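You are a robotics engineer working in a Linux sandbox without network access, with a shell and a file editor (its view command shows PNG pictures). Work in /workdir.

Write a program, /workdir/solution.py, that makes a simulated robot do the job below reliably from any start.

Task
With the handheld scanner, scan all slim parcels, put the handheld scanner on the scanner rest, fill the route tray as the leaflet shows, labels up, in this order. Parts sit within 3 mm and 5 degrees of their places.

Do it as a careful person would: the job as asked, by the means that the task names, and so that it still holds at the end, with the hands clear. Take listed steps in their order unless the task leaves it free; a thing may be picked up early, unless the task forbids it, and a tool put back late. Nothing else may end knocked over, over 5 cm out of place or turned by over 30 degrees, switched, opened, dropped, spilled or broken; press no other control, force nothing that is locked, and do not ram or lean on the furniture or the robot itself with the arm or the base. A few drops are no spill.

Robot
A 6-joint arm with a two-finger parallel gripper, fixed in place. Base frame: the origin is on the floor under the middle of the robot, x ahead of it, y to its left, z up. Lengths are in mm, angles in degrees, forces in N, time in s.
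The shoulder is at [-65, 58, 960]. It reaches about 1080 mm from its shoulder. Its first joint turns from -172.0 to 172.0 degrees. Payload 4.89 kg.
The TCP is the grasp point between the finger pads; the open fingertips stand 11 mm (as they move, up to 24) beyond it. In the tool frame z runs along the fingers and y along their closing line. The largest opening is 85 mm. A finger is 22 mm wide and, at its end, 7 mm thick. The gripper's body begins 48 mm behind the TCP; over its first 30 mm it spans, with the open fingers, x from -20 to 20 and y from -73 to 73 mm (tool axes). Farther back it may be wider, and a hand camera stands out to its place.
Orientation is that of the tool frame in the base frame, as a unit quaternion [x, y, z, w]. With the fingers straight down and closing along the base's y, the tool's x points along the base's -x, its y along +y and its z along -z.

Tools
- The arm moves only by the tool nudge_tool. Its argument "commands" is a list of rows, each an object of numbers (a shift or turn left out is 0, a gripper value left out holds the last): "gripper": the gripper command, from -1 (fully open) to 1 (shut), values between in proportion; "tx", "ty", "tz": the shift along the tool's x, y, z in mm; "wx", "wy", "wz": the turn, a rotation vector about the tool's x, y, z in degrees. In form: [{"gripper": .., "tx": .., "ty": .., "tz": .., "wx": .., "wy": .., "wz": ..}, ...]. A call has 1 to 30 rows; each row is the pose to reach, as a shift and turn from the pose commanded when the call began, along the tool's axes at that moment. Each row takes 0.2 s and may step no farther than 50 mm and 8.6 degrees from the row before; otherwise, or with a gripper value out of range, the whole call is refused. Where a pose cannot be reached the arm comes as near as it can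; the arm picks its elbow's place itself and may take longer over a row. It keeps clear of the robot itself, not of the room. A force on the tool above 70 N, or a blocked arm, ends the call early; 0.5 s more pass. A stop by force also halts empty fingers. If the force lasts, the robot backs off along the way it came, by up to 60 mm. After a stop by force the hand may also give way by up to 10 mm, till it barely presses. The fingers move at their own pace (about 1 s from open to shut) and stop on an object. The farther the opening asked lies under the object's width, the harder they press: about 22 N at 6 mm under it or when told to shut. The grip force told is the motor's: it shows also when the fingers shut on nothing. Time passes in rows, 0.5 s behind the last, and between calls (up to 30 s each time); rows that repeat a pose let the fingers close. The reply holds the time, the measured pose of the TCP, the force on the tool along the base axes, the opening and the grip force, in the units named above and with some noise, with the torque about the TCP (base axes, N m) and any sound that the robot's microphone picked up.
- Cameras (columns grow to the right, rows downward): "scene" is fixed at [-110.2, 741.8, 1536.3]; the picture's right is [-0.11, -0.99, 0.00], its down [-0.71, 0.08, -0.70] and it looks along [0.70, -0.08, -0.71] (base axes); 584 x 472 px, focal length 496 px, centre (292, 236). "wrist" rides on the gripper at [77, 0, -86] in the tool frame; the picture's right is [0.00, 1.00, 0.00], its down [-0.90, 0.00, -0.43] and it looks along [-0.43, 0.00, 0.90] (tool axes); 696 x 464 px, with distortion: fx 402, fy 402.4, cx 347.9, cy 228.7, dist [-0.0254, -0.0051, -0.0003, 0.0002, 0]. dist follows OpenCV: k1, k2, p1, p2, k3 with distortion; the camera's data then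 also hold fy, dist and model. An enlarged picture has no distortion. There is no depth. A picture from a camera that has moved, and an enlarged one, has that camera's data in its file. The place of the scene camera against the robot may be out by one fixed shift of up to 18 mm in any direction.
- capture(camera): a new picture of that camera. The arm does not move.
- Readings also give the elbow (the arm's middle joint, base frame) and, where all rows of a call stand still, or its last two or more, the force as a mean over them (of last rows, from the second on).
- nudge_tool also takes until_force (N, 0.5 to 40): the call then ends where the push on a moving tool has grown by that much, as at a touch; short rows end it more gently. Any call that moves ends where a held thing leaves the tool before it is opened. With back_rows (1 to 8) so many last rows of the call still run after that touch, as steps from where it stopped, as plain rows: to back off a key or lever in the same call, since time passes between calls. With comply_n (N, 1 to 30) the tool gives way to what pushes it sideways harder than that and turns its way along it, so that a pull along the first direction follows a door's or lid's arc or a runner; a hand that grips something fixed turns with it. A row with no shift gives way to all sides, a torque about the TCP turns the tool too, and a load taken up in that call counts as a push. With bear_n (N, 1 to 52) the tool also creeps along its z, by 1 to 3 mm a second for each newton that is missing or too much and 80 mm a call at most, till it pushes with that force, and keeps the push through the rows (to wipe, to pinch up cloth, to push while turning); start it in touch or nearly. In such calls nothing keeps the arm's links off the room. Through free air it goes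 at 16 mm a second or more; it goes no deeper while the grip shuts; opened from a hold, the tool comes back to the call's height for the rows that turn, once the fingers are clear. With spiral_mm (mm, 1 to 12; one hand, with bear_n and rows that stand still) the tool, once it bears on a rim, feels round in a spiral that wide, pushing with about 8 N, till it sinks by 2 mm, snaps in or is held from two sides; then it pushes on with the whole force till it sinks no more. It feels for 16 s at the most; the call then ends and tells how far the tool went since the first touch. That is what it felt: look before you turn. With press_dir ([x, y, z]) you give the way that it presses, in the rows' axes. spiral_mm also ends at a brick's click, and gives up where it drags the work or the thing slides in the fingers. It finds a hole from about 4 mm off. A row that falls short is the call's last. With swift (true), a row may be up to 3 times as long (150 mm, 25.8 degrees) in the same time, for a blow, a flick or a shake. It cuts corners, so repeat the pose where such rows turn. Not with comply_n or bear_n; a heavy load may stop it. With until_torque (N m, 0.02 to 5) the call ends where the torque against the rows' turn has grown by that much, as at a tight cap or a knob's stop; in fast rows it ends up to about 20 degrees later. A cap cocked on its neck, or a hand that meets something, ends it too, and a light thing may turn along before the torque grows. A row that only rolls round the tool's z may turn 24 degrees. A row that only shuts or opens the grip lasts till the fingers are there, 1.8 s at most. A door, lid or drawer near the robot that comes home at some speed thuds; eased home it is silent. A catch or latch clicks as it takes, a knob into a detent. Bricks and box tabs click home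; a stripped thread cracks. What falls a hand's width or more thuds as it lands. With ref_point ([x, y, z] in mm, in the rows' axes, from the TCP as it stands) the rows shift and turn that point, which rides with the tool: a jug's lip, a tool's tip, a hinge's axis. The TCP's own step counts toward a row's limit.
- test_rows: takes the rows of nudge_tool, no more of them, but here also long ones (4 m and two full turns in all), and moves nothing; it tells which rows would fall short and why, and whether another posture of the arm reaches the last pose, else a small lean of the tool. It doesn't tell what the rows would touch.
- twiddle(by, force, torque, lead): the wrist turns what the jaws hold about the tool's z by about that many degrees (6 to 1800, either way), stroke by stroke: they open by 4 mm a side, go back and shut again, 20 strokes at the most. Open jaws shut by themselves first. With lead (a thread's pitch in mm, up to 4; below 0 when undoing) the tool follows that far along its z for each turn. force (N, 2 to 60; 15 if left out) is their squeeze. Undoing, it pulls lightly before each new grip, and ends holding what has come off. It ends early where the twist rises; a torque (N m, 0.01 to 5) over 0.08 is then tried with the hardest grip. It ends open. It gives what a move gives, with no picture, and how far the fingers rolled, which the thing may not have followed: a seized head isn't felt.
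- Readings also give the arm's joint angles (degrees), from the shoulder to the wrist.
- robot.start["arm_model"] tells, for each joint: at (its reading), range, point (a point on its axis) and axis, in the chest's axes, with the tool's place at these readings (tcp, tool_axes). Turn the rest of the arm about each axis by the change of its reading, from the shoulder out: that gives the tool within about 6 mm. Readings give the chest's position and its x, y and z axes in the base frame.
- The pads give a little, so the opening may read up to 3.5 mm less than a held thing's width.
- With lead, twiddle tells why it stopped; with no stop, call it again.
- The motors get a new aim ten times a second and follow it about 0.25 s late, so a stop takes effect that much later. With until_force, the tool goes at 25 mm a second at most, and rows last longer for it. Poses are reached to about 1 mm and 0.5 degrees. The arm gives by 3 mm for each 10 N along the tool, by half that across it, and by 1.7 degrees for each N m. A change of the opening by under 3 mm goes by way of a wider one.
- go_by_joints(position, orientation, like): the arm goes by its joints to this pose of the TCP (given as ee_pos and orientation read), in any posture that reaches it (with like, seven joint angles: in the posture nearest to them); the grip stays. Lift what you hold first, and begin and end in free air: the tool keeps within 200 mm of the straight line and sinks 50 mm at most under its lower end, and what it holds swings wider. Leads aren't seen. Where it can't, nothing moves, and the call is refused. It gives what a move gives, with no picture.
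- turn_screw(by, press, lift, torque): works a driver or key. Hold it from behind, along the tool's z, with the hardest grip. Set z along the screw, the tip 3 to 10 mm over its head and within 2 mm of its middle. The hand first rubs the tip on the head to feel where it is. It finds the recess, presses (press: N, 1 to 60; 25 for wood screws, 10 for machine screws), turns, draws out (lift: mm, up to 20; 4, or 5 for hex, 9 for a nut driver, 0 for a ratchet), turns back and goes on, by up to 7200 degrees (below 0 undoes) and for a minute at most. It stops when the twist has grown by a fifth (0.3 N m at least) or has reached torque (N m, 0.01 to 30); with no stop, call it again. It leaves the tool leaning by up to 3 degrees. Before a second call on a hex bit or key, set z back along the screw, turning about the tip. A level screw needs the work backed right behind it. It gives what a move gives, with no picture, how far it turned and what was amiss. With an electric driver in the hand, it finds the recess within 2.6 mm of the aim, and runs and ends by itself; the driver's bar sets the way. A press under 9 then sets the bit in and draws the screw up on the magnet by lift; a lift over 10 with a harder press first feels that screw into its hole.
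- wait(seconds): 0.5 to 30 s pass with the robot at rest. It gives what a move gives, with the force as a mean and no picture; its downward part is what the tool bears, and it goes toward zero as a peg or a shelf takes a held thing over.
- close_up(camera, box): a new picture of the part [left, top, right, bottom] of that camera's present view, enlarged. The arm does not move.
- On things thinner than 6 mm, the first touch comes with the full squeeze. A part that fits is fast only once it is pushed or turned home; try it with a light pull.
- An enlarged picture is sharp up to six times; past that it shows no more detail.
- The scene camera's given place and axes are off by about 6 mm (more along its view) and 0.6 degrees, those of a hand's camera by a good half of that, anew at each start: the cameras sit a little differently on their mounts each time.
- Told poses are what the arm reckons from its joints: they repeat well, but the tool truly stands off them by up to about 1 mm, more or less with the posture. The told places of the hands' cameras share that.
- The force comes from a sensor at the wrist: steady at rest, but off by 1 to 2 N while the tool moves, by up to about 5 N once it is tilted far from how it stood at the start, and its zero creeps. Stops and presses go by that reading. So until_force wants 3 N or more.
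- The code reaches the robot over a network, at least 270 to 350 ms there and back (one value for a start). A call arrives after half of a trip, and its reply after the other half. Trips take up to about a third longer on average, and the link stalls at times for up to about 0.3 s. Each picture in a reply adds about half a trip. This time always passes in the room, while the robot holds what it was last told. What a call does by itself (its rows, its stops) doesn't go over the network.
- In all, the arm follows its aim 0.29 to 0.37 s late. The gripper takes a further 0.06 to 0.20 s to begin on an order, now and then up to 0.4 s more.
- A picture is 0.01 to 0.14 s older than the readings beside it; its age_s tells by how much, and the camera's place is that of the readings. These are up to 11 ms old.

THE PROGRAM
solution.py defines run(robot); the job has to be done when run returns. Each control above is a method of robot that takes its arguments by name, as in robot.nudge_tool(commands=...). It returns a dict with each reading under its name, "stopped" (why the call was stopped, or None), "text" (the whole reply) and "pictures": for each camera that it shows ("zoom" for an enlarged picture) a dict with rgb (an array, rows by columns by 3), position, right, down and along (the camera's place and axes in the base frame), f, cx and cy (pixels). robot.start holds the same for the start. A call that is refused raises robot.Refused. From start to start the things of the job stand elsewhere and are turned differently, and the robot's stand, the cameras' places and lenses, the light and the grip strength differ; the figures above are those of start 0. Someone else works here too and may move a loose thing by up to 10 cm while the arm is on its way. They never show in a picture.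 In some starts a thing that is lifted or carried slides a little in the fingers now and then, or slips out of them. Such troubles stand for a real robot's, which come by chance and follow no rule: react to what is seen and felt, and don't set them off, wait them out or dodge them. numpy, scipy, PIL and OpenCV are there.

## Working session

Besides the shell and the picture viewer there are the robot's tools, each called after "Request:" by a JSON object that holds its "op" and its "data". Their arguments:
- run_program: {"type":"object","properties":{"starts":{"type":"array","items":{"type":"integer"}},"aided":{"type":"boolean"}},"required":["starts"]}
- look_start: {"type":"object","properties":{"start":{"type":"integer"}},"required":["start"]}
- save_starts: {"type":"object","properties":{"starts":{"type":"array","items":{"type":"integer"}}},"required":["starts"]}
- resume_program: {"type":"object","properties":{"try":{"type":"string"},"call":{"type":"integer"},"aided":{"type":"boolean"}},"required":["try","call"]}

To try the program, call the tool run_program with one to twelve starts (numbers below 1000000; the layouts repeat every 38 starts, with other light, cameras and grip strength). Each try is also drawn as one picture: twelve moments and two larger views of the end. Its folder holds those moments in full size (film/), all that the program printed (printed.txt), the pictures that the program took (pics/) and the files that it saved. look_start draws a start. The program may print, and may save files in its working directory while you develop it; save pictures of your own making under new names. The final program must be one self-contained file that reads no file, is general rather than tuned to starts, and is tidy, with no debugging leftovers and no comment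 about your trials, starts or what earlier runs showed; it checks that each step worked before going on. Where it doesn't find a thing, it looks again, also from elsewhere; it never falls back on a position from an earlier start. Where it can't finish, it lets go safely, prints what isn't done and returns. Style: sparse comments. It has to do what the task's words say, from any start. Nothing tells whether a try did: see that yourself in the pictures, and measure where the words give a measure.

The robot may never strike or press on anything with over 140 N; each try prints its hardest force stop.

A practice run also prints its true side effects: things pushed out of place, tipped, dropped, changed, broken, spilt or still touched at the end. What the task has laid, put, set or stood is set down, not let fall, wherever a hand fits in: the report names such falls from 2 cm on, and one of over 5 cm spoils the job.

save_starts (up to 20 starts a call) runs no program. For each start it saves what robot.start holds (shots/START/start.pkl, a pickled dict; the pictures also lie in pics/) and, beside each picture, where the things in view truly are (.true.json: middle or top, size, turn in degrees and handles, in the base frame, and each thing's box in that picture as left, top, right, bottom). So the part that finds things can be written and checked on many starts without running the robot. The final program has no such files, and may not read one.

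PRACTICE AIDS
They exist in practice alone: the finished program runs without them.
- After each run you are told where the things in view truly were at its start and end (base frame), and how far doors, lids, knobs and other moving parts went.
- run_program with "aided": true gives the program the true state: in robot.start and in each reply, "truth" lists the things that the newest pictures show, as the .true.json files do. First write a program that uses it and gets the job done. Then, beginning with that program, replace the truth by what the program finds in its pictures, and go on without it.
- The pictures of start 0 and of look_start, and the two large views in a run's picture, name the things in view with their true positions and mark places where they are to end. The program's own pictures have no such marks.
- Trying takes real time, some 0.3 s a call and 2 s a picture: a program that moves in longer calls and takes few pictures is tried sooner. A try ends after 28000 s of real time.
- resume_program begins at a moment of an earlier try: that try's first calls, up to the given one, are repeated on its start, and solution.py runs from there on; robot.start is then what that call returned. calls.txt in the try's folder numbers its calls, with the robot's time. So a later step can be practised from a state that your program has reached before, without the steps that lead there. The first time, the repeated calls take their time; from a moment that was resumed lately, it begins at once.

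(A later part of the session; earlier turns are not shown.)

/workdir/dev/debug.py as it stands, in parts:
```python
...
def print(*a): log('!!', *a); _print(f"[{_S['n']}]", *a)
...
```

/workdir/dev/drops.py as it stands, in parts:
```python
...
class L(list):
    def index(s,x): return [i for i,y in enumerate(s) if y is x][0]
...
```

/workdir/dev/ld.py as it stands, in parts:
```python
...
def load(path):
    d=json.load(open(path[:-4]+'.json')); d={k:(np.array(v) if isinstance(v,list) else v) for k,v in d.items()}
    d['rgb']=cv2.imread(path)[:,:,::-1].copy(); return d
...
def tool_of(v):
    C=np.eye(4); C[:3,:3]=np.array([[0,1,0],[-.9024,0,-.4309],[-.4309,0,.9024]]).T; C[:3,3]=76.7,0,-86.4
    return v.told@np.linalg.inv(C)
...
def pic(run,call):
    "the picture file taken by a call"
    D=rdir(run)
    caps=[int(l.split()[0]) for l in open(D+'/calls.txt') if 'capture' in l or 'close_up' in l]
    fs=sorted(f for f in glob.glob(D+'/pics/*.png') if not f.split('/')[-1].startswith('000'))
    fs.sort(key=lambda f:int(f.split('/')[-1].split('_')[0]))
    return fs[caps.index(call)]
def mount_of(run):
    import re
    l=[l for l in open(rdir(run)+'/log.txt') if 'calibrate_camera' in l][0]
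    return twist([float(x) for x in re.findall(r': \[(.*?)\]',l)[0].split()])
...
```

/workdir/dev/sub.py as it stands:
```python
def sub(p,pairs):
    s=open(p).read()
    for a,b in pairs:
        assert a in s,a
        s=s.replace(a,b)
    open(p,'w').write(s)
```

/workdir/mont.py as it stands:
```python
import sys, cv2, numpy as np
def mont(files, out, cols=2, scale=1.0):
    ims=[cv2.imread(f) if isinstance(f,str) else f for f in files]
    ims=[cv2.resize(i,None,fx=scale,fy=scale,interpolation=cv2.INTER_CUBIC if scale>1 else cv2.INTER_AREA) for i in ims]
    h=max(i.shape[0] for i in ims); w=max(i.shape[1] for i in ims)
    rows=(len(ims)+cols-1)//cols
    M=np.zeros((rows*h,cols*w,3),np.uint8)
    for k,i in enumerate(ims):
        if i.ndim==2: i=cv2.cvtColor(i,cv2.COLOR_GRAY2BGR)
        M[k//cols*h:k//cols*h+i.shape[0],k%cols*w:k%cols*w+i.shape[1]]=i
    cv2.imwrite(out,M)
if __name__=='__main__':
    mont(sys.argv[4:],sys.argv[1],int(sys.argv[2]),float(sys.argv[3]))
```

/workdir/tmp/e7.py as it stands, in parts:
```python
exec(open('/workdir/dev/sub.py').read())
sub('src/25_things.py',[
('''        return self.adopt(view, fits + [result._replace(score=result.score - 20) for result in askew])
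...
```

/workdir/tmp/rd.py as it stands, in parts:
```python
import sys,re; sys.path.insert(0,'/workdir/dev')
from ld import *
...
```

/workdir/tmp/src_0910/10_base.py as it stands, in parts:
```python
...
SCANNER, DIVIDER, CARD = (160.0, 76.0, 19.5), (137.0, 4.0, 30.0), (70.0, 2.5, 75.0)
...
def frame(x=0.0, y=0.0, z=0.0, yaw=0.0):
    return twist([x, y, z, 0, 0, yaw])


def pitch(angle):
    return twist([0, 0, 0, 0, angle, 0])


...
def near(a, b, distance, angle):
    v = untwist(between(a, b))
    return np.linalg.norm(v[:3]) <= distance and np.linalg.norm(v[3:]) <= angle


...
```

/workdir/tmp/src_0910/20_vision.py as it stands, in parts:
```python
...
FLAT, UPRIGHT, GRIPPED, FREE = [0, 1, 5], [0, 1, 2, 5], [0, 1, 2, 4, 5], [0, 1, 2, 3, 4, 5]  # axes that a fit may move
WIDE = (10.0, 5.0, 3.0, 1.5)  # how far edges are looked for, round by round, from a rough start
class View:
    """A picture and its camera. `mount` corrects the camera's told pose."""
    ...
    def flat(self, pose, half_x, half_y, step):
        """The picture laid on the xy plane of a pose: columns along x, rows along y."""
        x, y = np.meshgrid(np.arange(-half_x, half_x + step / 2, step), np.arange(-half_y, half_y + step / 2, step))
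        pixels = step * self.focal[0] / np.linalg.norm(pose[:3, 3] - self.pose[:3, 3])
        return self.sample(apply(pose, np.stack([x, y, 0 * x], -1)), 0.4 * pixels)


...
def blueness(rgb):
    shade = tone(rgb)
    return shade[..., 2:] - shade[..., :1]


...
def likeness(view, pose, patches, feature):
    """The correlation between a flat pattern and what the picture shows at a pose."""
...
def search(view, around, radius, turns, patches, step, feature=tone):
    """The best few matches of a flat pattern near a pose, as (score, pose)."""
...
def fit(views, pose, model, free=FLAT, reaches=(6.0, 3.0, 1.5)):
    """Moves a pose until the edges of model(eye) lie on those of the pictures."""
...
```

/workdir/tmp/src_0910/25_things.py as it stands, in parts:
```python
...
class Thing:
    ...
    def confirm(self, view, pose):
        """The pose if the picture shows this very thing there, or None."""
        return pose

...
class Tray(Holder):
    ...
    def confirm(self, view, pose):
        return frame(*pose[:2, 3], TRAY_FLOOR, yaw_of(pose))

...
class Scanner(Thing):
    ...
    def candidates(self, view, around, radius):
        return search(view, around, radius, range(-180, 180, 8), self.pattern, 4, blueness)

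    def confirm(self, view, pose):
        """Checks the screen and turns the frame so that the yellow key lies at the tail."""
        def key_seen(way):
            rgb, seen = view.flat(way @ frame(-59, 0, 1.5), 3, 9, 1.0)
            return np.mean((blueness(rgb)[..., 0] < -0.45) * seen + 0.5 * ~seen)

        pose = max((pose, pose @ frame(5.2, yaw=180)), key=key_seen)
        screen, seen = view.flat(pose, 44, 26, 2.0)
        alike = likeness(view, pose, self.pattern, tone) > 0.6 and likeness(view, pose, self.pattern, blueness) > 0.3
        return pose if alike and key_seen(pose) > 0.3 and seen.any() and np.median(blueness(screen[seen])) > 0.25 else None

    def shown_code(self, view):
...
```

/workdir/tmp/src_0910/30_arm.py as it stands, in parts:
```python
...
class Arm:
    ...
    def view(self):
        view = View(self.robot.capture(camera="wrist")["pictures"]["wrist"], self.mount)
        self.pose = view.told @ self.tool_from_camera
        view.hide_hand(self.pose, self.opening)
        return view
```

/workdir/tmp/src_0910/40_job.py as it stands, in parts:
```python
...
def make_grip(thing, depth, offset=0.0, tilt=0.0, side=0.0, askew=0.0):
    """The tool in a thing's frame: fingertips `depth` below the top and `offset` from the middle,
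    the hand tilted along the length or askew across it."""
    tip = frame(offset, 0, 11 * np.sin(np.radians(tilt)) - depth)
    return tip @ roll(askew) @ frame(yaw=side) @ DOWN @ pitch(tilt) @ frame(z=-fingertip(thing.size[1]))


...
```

View /workdir/tmp/v.png

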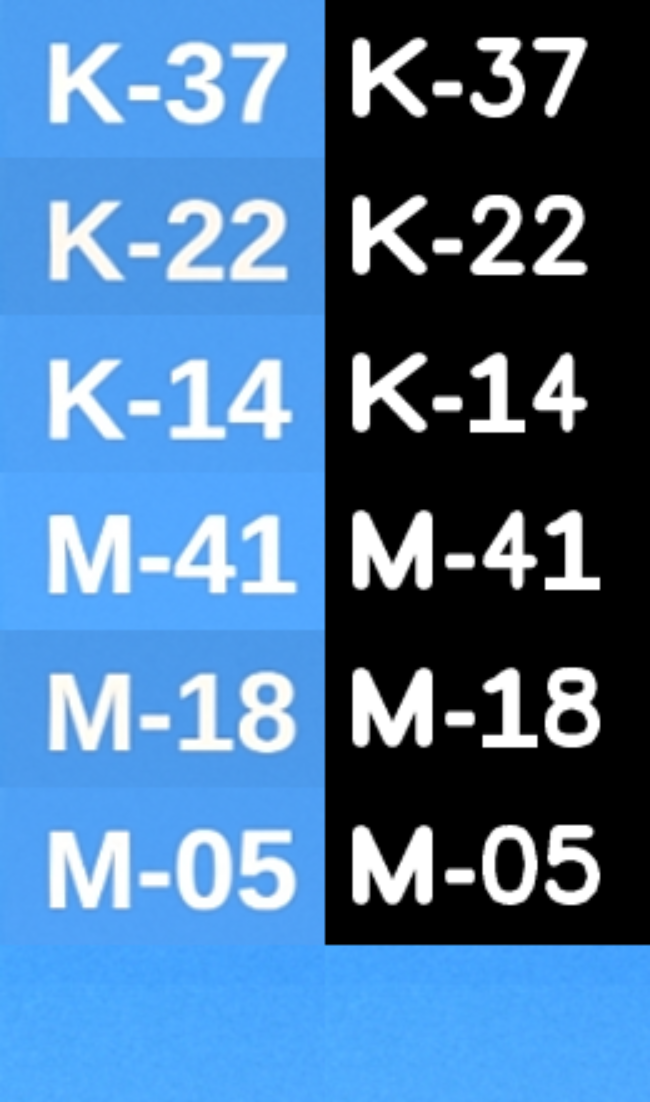

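```bash
cd /workdir && cat > tmp/key.py <<'E'
import sys,re; sys.path.insert(0,'/workdir/dev')
from ld import *
held=np.linalg.inv(make_grip(Scanner('s',SCANNER),17,18.5,35,180))
def cols(v,p):
    o=[]
    for way in (p,p@frame(5.2,yaw=180)):
        rgb,seen=v.flat(way@frame(-59,0,1.5),3,9,1.0); o.append(np.median(rgb[seen],0) if seen.mean()>.5 else None)
    return o
for f in ('077','104','137'):
    v=View(load(f'/workdir/runs/050_start28/pics/{f}_wrist.png')); T=tool_of(v); s=Scanner('s',SCANNER)
    r=fit([v],T@held,s.edges,FREE,WIDE); c=cols(v,r.pose); print(f,c,blueness(c[1]),'flipped',not near(s.confirm(v,r.pose) if s.confirm(v,r.pose) is not None else r.pose,r.pose,20,20))
K,N=[],[]
for D in sorted(glob.glob('/workdir/runs/04[1239]_*')):
    R=D.split('/')[-1]; n=0
    try: M=mount_of(R)
    except Exception: continue
    caps=[int(l.split()[0]) for l in open(D+'/calls.txt') if 'capture' in l]
    fs=sorted((f for f in glob.glob(D+'/pics/*.png') if not f.split('/')[-1].startswith('000')),key=lambda f:int(f.split('/')[-1].split('_')[0]))
    for l in open(D+'/log.txt'):
        m=re.search(r'\[(\d+)\] track scanner ok .* at \[(.*?)\]',l)
        if m and int(m[1]) in caps:
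            n+=1
            if n%2: continue
            v=View(load(fs[caps.index(int(m[1]))]),M); s=Scanner('s',SCANNER); p=frame(*map(float,m[2].split()))
            r=max((fit([v],p@pitch(a),s.edges,FREE,WIDE) for a in (0,14.7)),key=lambda r:r.score)
            if r.share<.8: continue
            k,b=cols(v,r.pose)
            if k is not None: K.append(k)
            if b is not None: N.append(b)
K,N=np.array(K),np.array(N); pickle.dump((K,N),open('/workdir/tmp/key.pkl','wb'))
for name,A in (('key',K),('nose',N)):
    y=A[:,:2].mean(1)-A[:,2]; b=blueness(A)[:,0]
    print(name,len(A),'y',np.percentile(y,[0,1,5,50,95,99,100]),'b',np.percentile(b,[0,1,5,50,95,99,100]),'G',np.percentile(A[:,1],[0,1,5,50,95,99,100]))
E
time python3 tmp/key.py
```

```text
077 [None, array([24.77, 29.33, 32.31], dtype=float32)] [0.14] flipped False
104 [None, array([35.45, 25.59,  9.25], dtype=float32)] [-0.57] flipped True
137 [None, array([37.37, 26.74, 10.03], dtype=float32)] [-0.58] flipped True
key 291 y [ 52.28  54.41  57.85  82.07 116.42 130.26 137.03] b [-1.03 -1.02 -0.96 -0.85 -0.74 -0.69 -0.64] G [ 69.16  70.99  77.8  118.36 170.46 187.96 201.83]
nose 823 y [-15.88 -10.8   -8.57  -3.5    4.8   88.36  97.63] b [-1.03 -0.86 -0.1   0.09  0.21  0.24  0.28] G [ 13.59  17.58  20.17  26.54  39.94 124.29 139.4 ]
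real	1m12.954s
user	1m11.581s
sys	0m0.620s
```

```bash
cd /workdir && python3 - <<'E'
import sys; sys.path.insert(0,'dev')
from sub import sub
sub('src/25_things.py',[
('''        return search(view, around, radius, range(-180, 180, 8), self.pattern, 4, blueness)

    def confirm(self, view, pose):
        """Checks the screen and turns the frame so that the yellow key lies at the tail."""
        def key_seen(way):
            rgb, seen = view.flat(way @ frame(-59, 0, 1.5), 3, 9, 1.0)
            return np.mean((blueness(rgb)[..., 0] < -0.45) * seen + 0.5 * ~seen)

        pose = max((pose, pose @ frame(5.2, yaw=180)), key=key_seen)
        screen, seen = view.flat(pose, 44, 26, 2.0)
        alike = likeness(view, pose, self.pattern, tone) > 0.6 and likeness(view, pose, self.pattern, blueness) > 0.3
        return pose if alike and key_seen(pose) > 0.3 and seen.any() and np.median(blueness(screen[seen])) > 0.25 else None
''','''        matches = search(view, around, radius, range(-180, 180, 8), self.pattern, 4, blueness)
        return matches + [(score, pose @ frame(5.2, yaw=180)) for score, pose in matches[:2]]

    def confirm(self, view, pose):
        """Checks the screen and, if the tail is in sight, that the yellow key lies there."""
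        key, seen = view.flat(pose @ frame(-59, 0, 1.5), 3, 9, 1.0)
        if np.mean(seen & (key[..., 1] - key[..., 2] < 25)) > 0.6:
            return None
        screen, seen = view.flat(pose, 44, 26, 2.0)
        alike = likeness(view, pose, self.pattern, tone) > 0.6 and likeness(view, pose, self.pattern, blueness) > 0.3
        return pose if alike and seen.any() and np.median(blueness(screen[seen])) > 0.25 else None
''')])
import pickle,numpy as np
K,N=pickle.load(open('tmp/key.pkl','rb')); print(np.sort(K[:,1]-K[:,2])[:6])
E
rm tmp/bands.pkl; python3 tmp/rd.py | cut -c1-150; grep -n "scanner" runs/041_start4[56]/log.txt | grep -E "DROP|!!" | head -20
```

```text
[44.141445 44.90031  45.500595 45.815414 45.95022  46.23178 ]
K-37 42 low [(0.23, 0.14, '122'), (0.28, 0.22, '122'), (0.59, 0.42, '122'), (0.9, 0.82, '117'), (0.9, 0.82, '120'), (0.9, 0.82, 't23'), (0.9, 0.82, 't
K-22 47 low [(0.94, 0.74, '117'), (0.94, 0.74, 't79'), (0.94, 0.75, 't50'), (0.94, 0.75, 't92'), (0.95, 0.74, '119'), (0.95, 0.74, 't22'), (0.95, 0.74
K-14 38 low [(0.91, 0.69, '117'), (0.92, 0.69, 't93'), (0.92, 0.7, '120'), (0.92, 0.7, '124'), (0.92, 0.7, 't22'), (0.92, 0.7, 't23'), (0.92, 0.7, 't2
M-41 38 low [(0.91, 0.68, '117'), (0.91, 0.68, '120'), (0.91, 0.68, '125'), (0.91, 0.68, 't22'), (0.91, 0.68, 't23'), (0.91, 0.68, 't25'), (0.91, 0.68
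M-18 39 low [(0.92, 0.68, 't22'), (0.93, 0.67, '125'), (0.93, 0.67, 't23'), (0.93, 0.68, '117'), (0.93, 0.68, '119'), (0.93, 0.68, '120'), (0.93, 0.68
M-05 39 low [(0.91, 0.7, '117'), (0.91, 0.7, 't22'), (0.91, 0.7, 't25'), (0.91, 0.7, 't79'), (0.91, 0.71, 't26'), (0.91, 0.71, 't27'), (0.92, 0.7, '12
runs/041_start45/log.txt:18:  DROP scanner row 17/23 at [ 21.72 -10.81 126.31] up [-0.23  0.    0.97]
runs/041_start45/log.txt:19:!! scanner: DROPPED
runs/041_start45/log.txt:38:!! scanner: the arm stopped short (stopped in row 21: the held thing left the tool; the commanded pose is now the measured one)
runs/041_start45/log.txt:48:  DROP scanner row 4/19 at [ -8.8  -37.57 111.1 ] up [-0.07 -0.    1.  ]
runs/041_start45/log.txt:49:!! scanner: DROPPED
runs/041_start45/log.txt:95:  DROP scanner row 3/12 at [-195.49   -2.73  196.95] up [-0.6 -0.   0.8]
runs/041_start45/log.txt:96:!! scanner: DROPPED
runs/041_start45/log.txt:101:!! scanner: it is not where it was seen
runs/041_start45/log.txt:131:!! scanner: the route tray is not where it was seen
runs/041_start45/log.txt:173:!! scanner: the arm stopped short (stopped in row 6: the held thing left the tool; the commanded pose is now the measured one)
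runs/041_start45/log.txt:204:!! scanner: the route tray is not where it was seen
runs/041_start45/log.txt:227:!! scanner: the arm stopped short (stopped in row 21: the held thing left the tool; the commanded pose is now the measured one)
runs/041_start46/log.txt:18:!! scanner: the arm stopped short (stopped in row 6: the held thing left the tool; the commanded pose is now the measured one)
runs/041_start46/log.txt:80:!! scanner: the arm stopped short (stopped in row 8: the held thing left the tool; the commanded pose is now the measured one)
runs/041_start46/log.txt:144:  DROP scanner row 6/11 at [-77.89  -0.67 158.51] up [-0.47 -0.    0.88]
runs/041_start46/log.txt:145:!! scanner: DROPPED
runs/041_start46/log.txt:156:  DROP scanner row 5/10 at [-70.58  -0.15 128.49] up [-0.08  0.    1.  ]
runs/041_start46/log.txt:157:!! scanner: DROPPED
```

View /workdir/runs/050_start29/film.png

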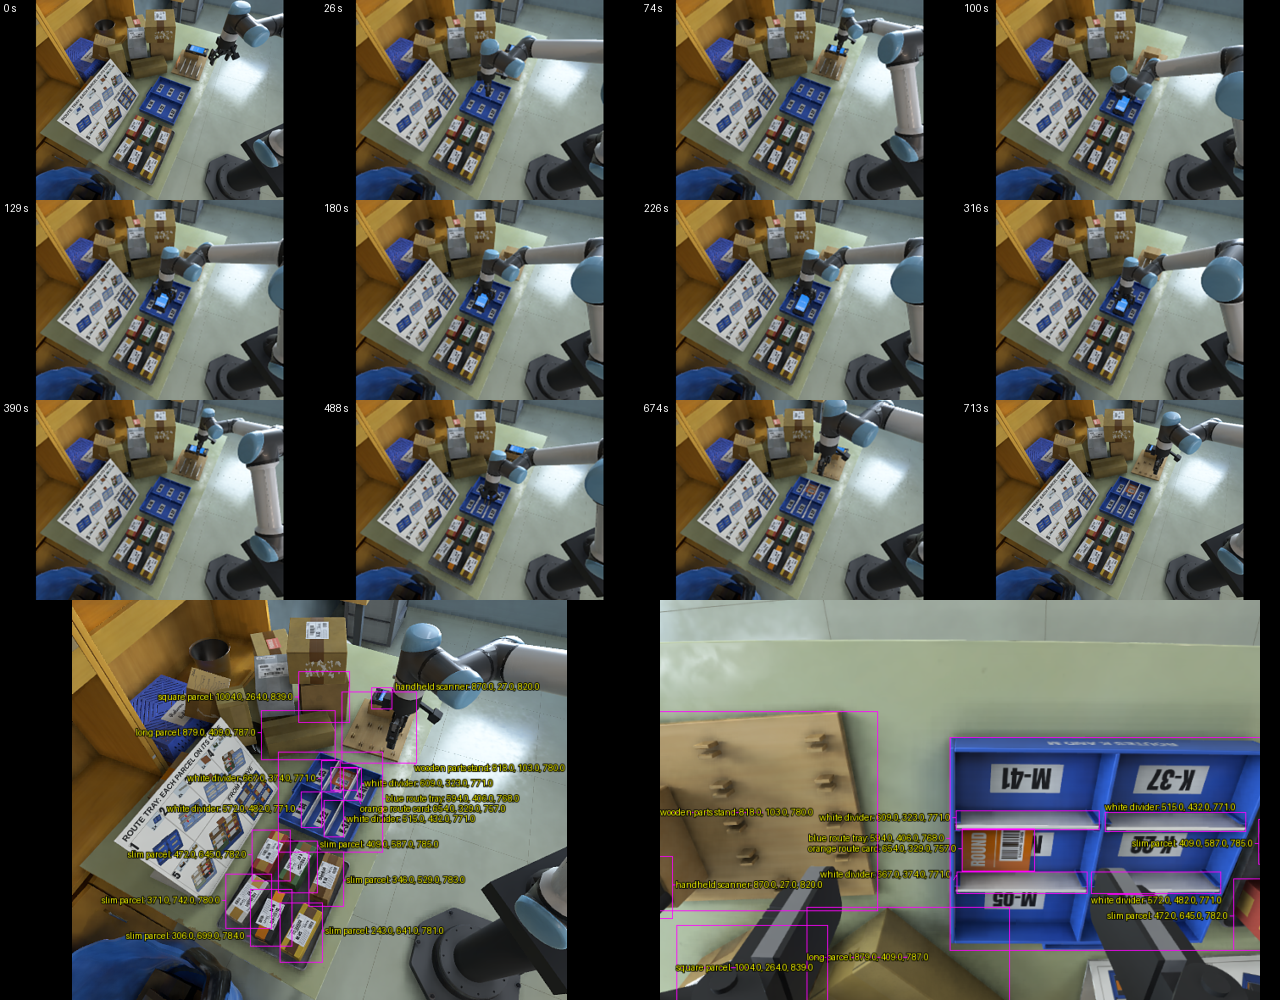

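```bash
cd /workdir && cat build.sh && wc -l src/*.py
```

```text
#!/bin/sh
cd /workdir; cat src/*.py > solution.py
[ "$1" = dev ] && cat dev/debug.py >> solution.py
[ -n "$2" ] && cat "$2" >> solution.py
python3 -m py_compile solution.py && rm -rf __pycache__; wc -l solution.py
  113 src/10_base.py
  276 src/20_vision.py
  393 src/25_things.py
  116 src/30_arm.py
  484 src/40_job.py
 1382 total
```

```bash
cd /workdir && cat src/10_base.py src/20_vision.py
```

```text
"""Scan the slim parcels, put the scanner back and fill the route tray as the leaflet shows."""
from collections import namedtuple
from contextlib import suppress
from functools import partial
from itertools import product

import cv2
import numpy as np
from scipy.ndimage import gaussian_filter1d
from scipy.optimize import least_squares
from scipy.spatial.transform import Rotation

# Millimetres and degrees. A part's frame lies in the middle of its top face with x along its length.
# The frames of tray and stand lie in the middle of their floors, x to the right and y to the back.
DESK = 750.0
TRAY_FLOOR, TRAY_DEPTH = DESK + 6, 30.0
BOARD_TOP = DESK + 8
TRAY, BOARD = (292.0, 232.0, 6.0), (270.0, 210.0, 8.0)
SCANNER, DIVIDER, CARD = (160.0, 76.0, 19.5), (137.0, 4.0, 30.0), (70.0, 2.5, 75.0)
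REST = (90.0, -17.0, 71.5, 90.0)
PEG = (14.0, 13.0, 15.0)
DIVIDER_RACK, CARD_RACK = [(-60.0, y) for y in (-80.0, -40.0, 0.0, 40.0)], (-60.0, 80.0)
SLOTS, POCKET = [(-72.0, 38.0), (-72.0, -38.0), (72.0, 38.0), (72.0, -38.0)], (0.0, 121.0)
POCKET_DEPTH = 25.0
FULL_OPENING = 85.0

Kind = namedtuple("Kind", "size cell body tape")
PARCELS = {  # in the leaflet's order
    "K-37": Kind((122, 53, 62), (-72, -76), (64, 91, 65), (95, 71, 42)),
    "K-22": Kind((120, 52, 52), (-72, 0), (153, 154, 155), (138, 112, 58)),
    "K-14": Kind((124, 54, 58), (-72, 76), (118, 95, 63), (83, 60, 37)),
    "M-41": Kind((120, 53, 60), (72, -76), (43, 43, 47), (162, 97, 22)),
    "M-18": Kind((124, 52, 56), (72, 0), (115, 52, 45), (135, 108, 56)),
    "M-05": Kind((121, 54, 54), (72, 76), (145, 123, 46), (77, 58, 39)),
}
PAPER, BLUE, GREEN, WOOD = (178, 183, 195), (35, 62, 155), (125, 135, 105), (135, 105, 62)
SCREEN, YELLOW, BLACK, ORANGE = (65, 145, 230), (195, 160, 65), (25, 27, 32), (200, 85, 30)


class Trouble(Exception):
    """A step did not go as it should and may be tried again."""


class Failure(Exception):
    """The job cannot go on."""


def twist(v):
    """A shift and a rotation vector as a 4x4 pose."""
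    pose = np.eye(4)
    pose[:3, :3] = Rotation.from_rotvec(v[3:], degrees=True).as_matrix()
    pose[:3, 3] = v[:3]
    return pose


def untwist(pose):
    return np.r_[pose[:3, 3], Rotation.from_matrix(pose[:3, :3]).as_rotvec(degrees=True)]


def frame(x=0.0, y=0.0, z=0.0, yaw=0.0):
    return twist([x, y, z, 0, 0, yaw])


def pitch(angle):
    return twist([0, 0, 0, 0, angle, 0])


def roll(angle):
    return twist([0, 0, 0, angle, 0, 0])


def between(a, b):
    """Pose b in the frame of pose a."""
    return np.linalg.solve(a, b)


def blend(a, b, share):
    return a @ twist(untwist(between(a, b)) * share)


def apply(pose, points):
    return np.asarray(points, float) @ pose[:3, :3].T + pose[:3, 3]


def raised(pose, height):
    return frame(z=height) @ pose


def yaw_of(pose):
    return np.degrees(np.arctan2(-pose[0, 1], pose[1, 1]))


def near(a, b, distance, angle):
    v = untwist(between(a, b))
    return np.linalg.norm(v[:3]) <= distance and np.linalg.norm(v[3:]) <= angle


def corners(xs, ys, zs):
    return np.array(list(product(xs, ys, zs)), float)


def box_distance(points, pose, size):
    """Signed distance from a box that hangs below a pose."""
    local = apply(np.linalg.inv(pose), points) + (0, 0, size[2] / 2)
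    excess = np.abs(local) - np.divide(size, 2)
    return np.linalg.norm(np.maximum(excess, 0), axis=-1) + np.minimum(excess.max(-1), 0)


def fingertip(opening):
    """How far the fingertips stand beyond the TCP."""
    return np.sqrt(57.15 ** 2 - (opening / 2 - 5.5) ** 2) - 32.6


# ---------------------------------------------------------------- seeing

Edges = namedtuple("Edges", "points normals tangents contrast glossy")
Fit = namedtuple("Fit", "pose share count score")
FLAT, UPRIGHT, GRIPPED, FREE = [0, 1, 5], [0, 1, 2, 5], [0, 1, 2, 4, 5], [0, 1, 2, 3, 4, 5]  # axes that a fit may move
WIDE = (10.0, 5.0, 3.0, 1.5)  # how far edges are looked for, round by round, from a rough start


class View:
    """A picture and its camera. `mount` corrects the camera's told pose."""

    def __init__(self, picture, mount=np.eye(4)):
        self.rgb = np.asarray(picture["rgb"], np.float32)
        axes = np.column_stack([picture["right"], picture["down"], picture["along"]])
        self.told = np.eye(4)
        self.told[:3, :3] = Rotation.from_matrix(axes).as_matrix()
        self.told[:3, 3] = picture["position"]
        self.pose = self.told @ mount
        self.focal = np.array([picture["f"], picture.get("fy", picture["f"])], float)
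        self.centre = np.array([picture["cx"], picture["cy"]], float) - 0.5
        self.distortion = np.asarray(picture.get("dist", np.zeros(5)), float)
        self.clear = np.zeros(self.rgb.shape[:2], np.uint8)
        self.clear[2:-2, 2:-2] = 1

    def project(self, points, pose=None):
        pose = self.pose if pose is None else pose
        local = (points - pose[:3, 3]) @ pose[:3, :3]
        depth = np.maximum(local[..., 2], 1.0)
        x, y = local[..., 0] / depth, local[..., 1] / depth
        k1, k2, p1, p2, k3 = self.distortion
        r2 = np.minimum(x * x + y * y, 2.0)
        k = 1 + r2 * (k1 + r2 * (k2 + r2 * k3))
        bent = np.stack([x * k + 2 * p1 * x * y + p2 * (r2 + 2 * x * x),
                         y * k + 2 * p2 * x * y + p1 * (r2 + 2 * y * y)], -1)
        return np.clip(bent * self.focal + self.centre, -9999, 9999)

    def hide(self, points):
        """Marks what lies behind the convex hull of the points as not seen."""
        cv2.fillConvexPoly(self.clear, cv2.convexHull(self.project(points).round().astype(np.int32)), 0)

    def hide_hand(self, tool, opening):
        tip, half = fingertip(opening), opening / 2
        for side in (-1, 1):
            self.hide(apply(tool, corners((-13, 13), (side * (half - 1), side * (half + 10)), (tip - 40, tip + 2))))
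            self.hide(apply(tool, corners((-16, 16), (side * (half + 5), side * (half + 15)), (tip - 45, tip - 8))))
            self.hide(apply(tool, corners((-21, 21), (side * (half - 1), side * (half + 32)), (-55, tip - 37))))

    def sample(self, points, blur=0.0):
        """Colours at a 2-d array of points, and whether each is seen."""
        uv = self.project(points).astype(np.float32)
        rgb = cv2.GaussianBlur(self.rgb, (0, 0), blur) if blur > 0.4 else self.rgb
        return (cv2.remap(rgb, uv, None, cv2.INTER_CUBIC, borderMode=cv2.BORDER_REPLICATE),
                cv2.remap(self.clear, uv, None, cv2.INTER_NEAREST) > 0)

    def flat(self, pose, half_x, half_y, step):
        """The picture laid on the xy plane of a pose: columns along x, rows along y."""
        x, y = np.meshgrid(np.arange(-half_x, half_x + step / 2, step), np.arange(-half_y, half_y + step / 2, step))
        pixels = step * self.focal[0] / np.linalg.norm(pose[:3, 3] - self.pose[:3, 3])
        return self.sample(apply(pose, np.stack([x, y, 0 * x], -1)), 0.4 * pixels)


def tone(rgb):
    return np.log(np.maximum(rgb, 0) + 25.0).astype(np.float32)


def woodiness(rgb):
    shade = tone(rgb)
    return np.clip(shade[..., :1] - shade[..., 1:2], 0.0, 0.12)


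def blueness(rgb):
    shade = tone(rgb)
    return shade[..., 2:] - shade[..., :1]


def whiteness(rgb):
    return tone(rgb).min(-1, keepdims=True)


def orangeness(rgb):
    shade = tone(rgb)
    return np.clip(shade[..., :1] - shade[..., 1:2], 0.2, 0.6)


def paint(patches, step):
    """Draws (x, y, width, height, colour) patches; the first one sets the size."""
    half = [int(side / 2 / step) for side in patches[0][2:4]]
    x, y = np.meshgrid(*((np.arange((2 * n + 1) * 4) - (4 * n + 1.5)) * step / 4 for n in half))
    canvas = np.zeros(x.shape + (3,), np.float32) + np.float32(patches[0][4])
    for cx, cy, width, height, colour in patches[1:]:
        canvas[(abs(x - cx) <= width / 2) & (abs(y - cy) <= height / 2)] = colour
    return cv2.resize(canvas, None, fx=0.25, fy=0.25, interpolation=cv2.INTER_AREA)


def likeness(view, pose, patches, feature):
    """The correlation between a flat pattern and what the picture shows at a pose."""
    pattern = paint(patches, 2.0)
    rgb, seen = view.flat(pose, pattern.shape[1] - 1, pattern.shape[0] - 1, 2.0)
    if seen.sum() < 30:
        return 0.0
    a, b = (values - values.mean(0) for values in (feature(rgb)[seen], feature(pattern)[seen]))
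    return np.sum(a * b) / (np.linalg.norm(a) * np.linalg.norm(b) + 1e-6)


def search(view, around, radius, turns, patches, step, feature=tone):
    """The best few matches of a flat pattern near a pose, as (score, pose)."""
    pattern = feature(paint(patches, step))
    rows, columns, reach = pattern.shape[0] // 2, pattern.shape[1] // 2, round(radius / step)
    matches = []
    for turn in turns:
        pose = around @ frame(yaw=turn)
        rgb, seen = view.flat(pose, (columns + reach) * step, (rows + reach) * step, step)
        if seen.sum() < rows * columns:
            continue
        weight = cv2.GaussianBlur(seen.astype(np.float32), (0, 0), 4)[..., None] + 1e-3
        nearby = cv2.GaussianBlur(rgb * seen[..., None], (0, 0), 4) + 1e-3 * rgb[seen].mean(0)
        rgb[~seen] = (nearby / weight)[~seen]
        scores = np.nan_to_num(cv2.matchTemplate(feature(rgb), pattern, cv2.TM_CCOEFF_NORMED))
        scores[cv2.blur(seen.astype(np.float32), pattern.shape[1::-1])[rows:-rows, columns:-columns] < 0.55] = 0
        peaks = (scores == cv2.dilate(scores, np.ones((9, 9)))) & (scores > 0.25)
        matches += [(scores[row, column], pose, (column - reach) * step, (row - reach) * step)
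                    for row, column in zip(*np.nonzero(peaks))]
    best = []
    for score, pose, x, y in sorted(matches, key=lambda match: -match[0])[:150]:
        pose = pose @ frame(x, y)
        if len(best) < 6 and not any(near(pose, other, 25, 40) for _, other in best):
            best.append((score, pose))
    return best


def lettering(code):
    """A code in bold letters as the scanner shows it."""
    cells = []
    for letter in code:
        canvas = np.zeros((140, 140), np.uint8)
        cv2.putText(canvas, letter, (20, 110), cv2.FONT_HERSHEY_SIMPLEX, 3.5, 255, 14)
        x, y, width, height = cv2.boundingRect(canvas)
        glyph = canvas[y:y + height, x:x + width]
        if letter == "-":
            glyph = np.pad(glyph, ((3 * height, 3 * height // 2), (0, 0)))
        if letter == "1":
            glyph = np.pad(glyph, ((0, 0), (0, width // 2)))
            glyph[-14:] = 255
        ink, left, right = {"-": (12, 2, 1), "M": (32, 3, 3)}.get(letter, (30, 3, 0) if letter.isalpha() else (22, 2, 1))
        cells.append(np.pad(cv2.resize(glyph, (ink, 32), interpolation=cv2.INTER_AREA), ((3, 3), (left, right))))
    return np.float32(np.hstack(cells))


def read_code(band, codes):
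    """Which of the codes stands in a picture of white text on blue, or None."""
    text = cv2.GaussianBlur(band[..., 0], (0, 0), 1.5)

    def score(code):
        letters = cv2.GaussianBlur(lettering(code), (0, 0), 2.0)
        return max(cv2.matchTemplate(text, cv2.resize(letters, None, fx=size, fy=size), cv2.TM_CCOEFF_NORMED).max()
                   for size in (0.94, 0.97, 1.0, 1.03, 1.06))

    best = max(codes, key=score)
    return best if score(best) > 0.78 else None


def line(start, end, normal, inner, outer, spacing=3.0, glossy=False):
    """Sample points on an edge whose colour goes from inner to outer along the normal; glare may reverse a glossy one."""
    start, end = np.asarray(start, float), np.asarray(end, float)
    length = np.linalg.norm(end - start)
    count = max(3, int(length / spacing))
    contrast = np.subtract(inner, outer)
    common = (np.asarray(normal, float), (end - start) / length, contrast / np.linalg.norm(contrast), [glossy])
    return Edges(np.linspace(start, end, count), *(np.tile(field, (count, 1)) for field in common))


def join(parts):
    return Edges(*(np.concatenate(field) for field in zip(*parts)))


def outline(x, y, width, height, inner, outer, top=0.0, bottom=None, eye=None, spacing=3.0):
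    """A rectangle's edges. With an eye it is the top of a box: the edges that face the eye are taken at its bottom, if any."""
    parts = []
    for nx, ny in ((1, 0), (-1, 0), (0, 1), (0, -1)):
        middle = np.array([x + nx * width / 2, y + ny * height / 2, top])
        if eye is not None and (eye - middle) @ (nx, ny, 0) > (2 if bottom is None else 0):
            if bottom is None:
                continue
            middle[2] = bottom
        half = (height if nx else width) / 2
        along = np.array([ny, nx, 0]) * (half - min(2.5, half * 0.6))
        parts.append(line(middle - along, middle + along, (nx, ny, 0), inner, outer, spacing))
    return join(parts)


def silhouette(size, eye, inner, outer):
    """The edges of a box, hung below its frame, at which it ends as seen from an eye."""
    half = np.divide(size, 2)
    middle, parts = np.array([0, 0, -half[2]]), []
    for axis, a, b in product(range(3), (-1, 1), (-1, 1)):
        along, one, other = np.roll(np.eye(3), -axis, 0) * [[1], [a], [b]]
        centre = middle + half * (one + other)
        if ((eye - centre) @ one > 0) != ((eye - centre) @ other > 0):
            reach = along * half[axis] * 0.9
            parts.append(line(centre - reach, centre + reach, (one + other) / np.sqrt(2), inner, outer, glossy=True))
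    return join(parts)


def find_edges(view, pose, edges, reach):
    """Looks for each edge point within reach (mm): (seen, found, pixels, normals in the picture)."""
    points, normals = apply(pose, edges.points), edges.normals @ pose[:3, :3].T
    pixels = view.project(points)
    along = view.project(points + edges.tangents @ pose[:3, :3].T) - pixels
    across = np.stack([along[:, 1], -along[:, 0]], 1)
    across /= np.linalg.norm(across, axis=1, keepdims=True) + 1e-9
    scale = np.abs(((view.project(points + normals) - pixels) * across).sum(1))
    step = 0.33 / np.maximum(scale, 0.05)
    count = int(np.clip(reach / np.median(step), 4, 150)) + 5
    offsets = np.arange(-count, count + 1) * step[:, None]
    rgb, seen = view.sample(points[:, None] + offsets[..., None] * normals[:, None])
    profile = np.einsum("ijk,ik->ij", rgb, edges.contrast)
    slope = -gaussian_filter1d(profile, 2.5, axis=1, order=1) * seen
    slope, offsets = np.where(edges.glossy, np.abs(slope), slope)[:, 4:-4], offsets[:, 4:-4]
    peaks = (slope[:, 1:-1] >= slope[:, :-2]) & (slope[:, 1:-1] > slope[:, 2:])
    nearness = 1 - 0.5 * np.linspace(-1, 1, peaks.shape[1]) ** 2
    best = np.argmax(slope[:, 1:-1] * peaks * nearness, 1) + 1
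    rows = np.arange(len(best))
    before, peak, after = (slope[rows, best + k] for k in (-1, 0, 1))
    shift = offsets[rows, best] + step * 0.5 * (before - after) / np.minimum(before - 2 * peak + after, -1e-6)
    seen = seen[:, count - 4:count + 5].all(1) & (scale > 0.15)
    found = seen & peaks[rows, best - 1] & (peak > 0.8)
    return seen, found, view.project(points + shift[:, None] * normals), across


def fit(views, pose, model, free=FLAT, reaches=(6.0, 3.0, 1.5)):
    """Moves a pose until the edges of model(eye) lie on those of the pictures."""
    first = pose
    for reach in reaches:
        models = [model(between(pose, view.pose)[:3, 3]) for view in views]
        sightings = [find_edges(view, pose, edges, reach) for view, edges in zip(views, models)]
        seen, found, pixels, across = map(np.concatenate, zip(*sightings))
        if found.sum() < 12:
            return Fit(pose, 0.0, 0, -np.inf)

        def moved(values, start=pose):
            v = np.zeros(6)
            v[free] = values
            return start @ twist(v)

        def misses(values):
            shown = np.concatenate([view.project(apply(moved(values), edges.points)) for view, edges in zip(views, models)])
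            return np.r_[((shown - pixels) * across)[found].sum(1), 0.05 * values]

        result = least_squares(misses, np.zeros(len(free)), loss="cauchy", f_scale=reach / 4, x_scale=1.0)
        pose = moved(result.x)
    per_mm = views[0].focal[0] / np.linalg.norm(pose[:3, 3] - views[0].pose[:3, 3])
    normals = join(models).normals
    matched = normals[found][np.abs(result.fun[:found.sum()]) < max(1.0, 0.55 * per_mm)]
    shares = np.square(matched).sum(0) / np.maximum(np.square(normals[seen]).sum(0), 3)
    share = min(shares[axis] for axis in (0, 1) if axis in free)
    return Fit(pose, share * near(first, pose, 3 * reaches[0], 5 * reaches[0]), len(matched), 2 * len(matched) - seen.sum())


def calibrate(views, poses, start, edges):
    """The camera's true seat on the hand and the target's pose, from views of one level target."""
    values = np.zeros(9)
    for reach in (3.0, 1.5):
        sightings = [find_edges(view, pose, edges, reach) for view, pose in zip(views, poses)]

        def misses(v):
            points, mount = apply(start @ frame(v[6], v[7], 0, v[8]), edges.points), twist(v[:6])
            return np.concatenate([((view.project(points[found], view.told @ mount) - pixels[found]) * across[found]).sum(1)
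                                   for view, (_, found, pixels, across) in zip(views, sightings)] + [0.3 * v[3:6]])

        values = least_squares(misses, values, loss="soft_l1", f_scale=reach / 4).x
        poses = [start @ frame(values[6], values[7], 0, values[8])] * len(views)
        for view in views:
            view.pose = view.told @ twist(values[:6])
    return twist(values[:6]), poses[0]
```

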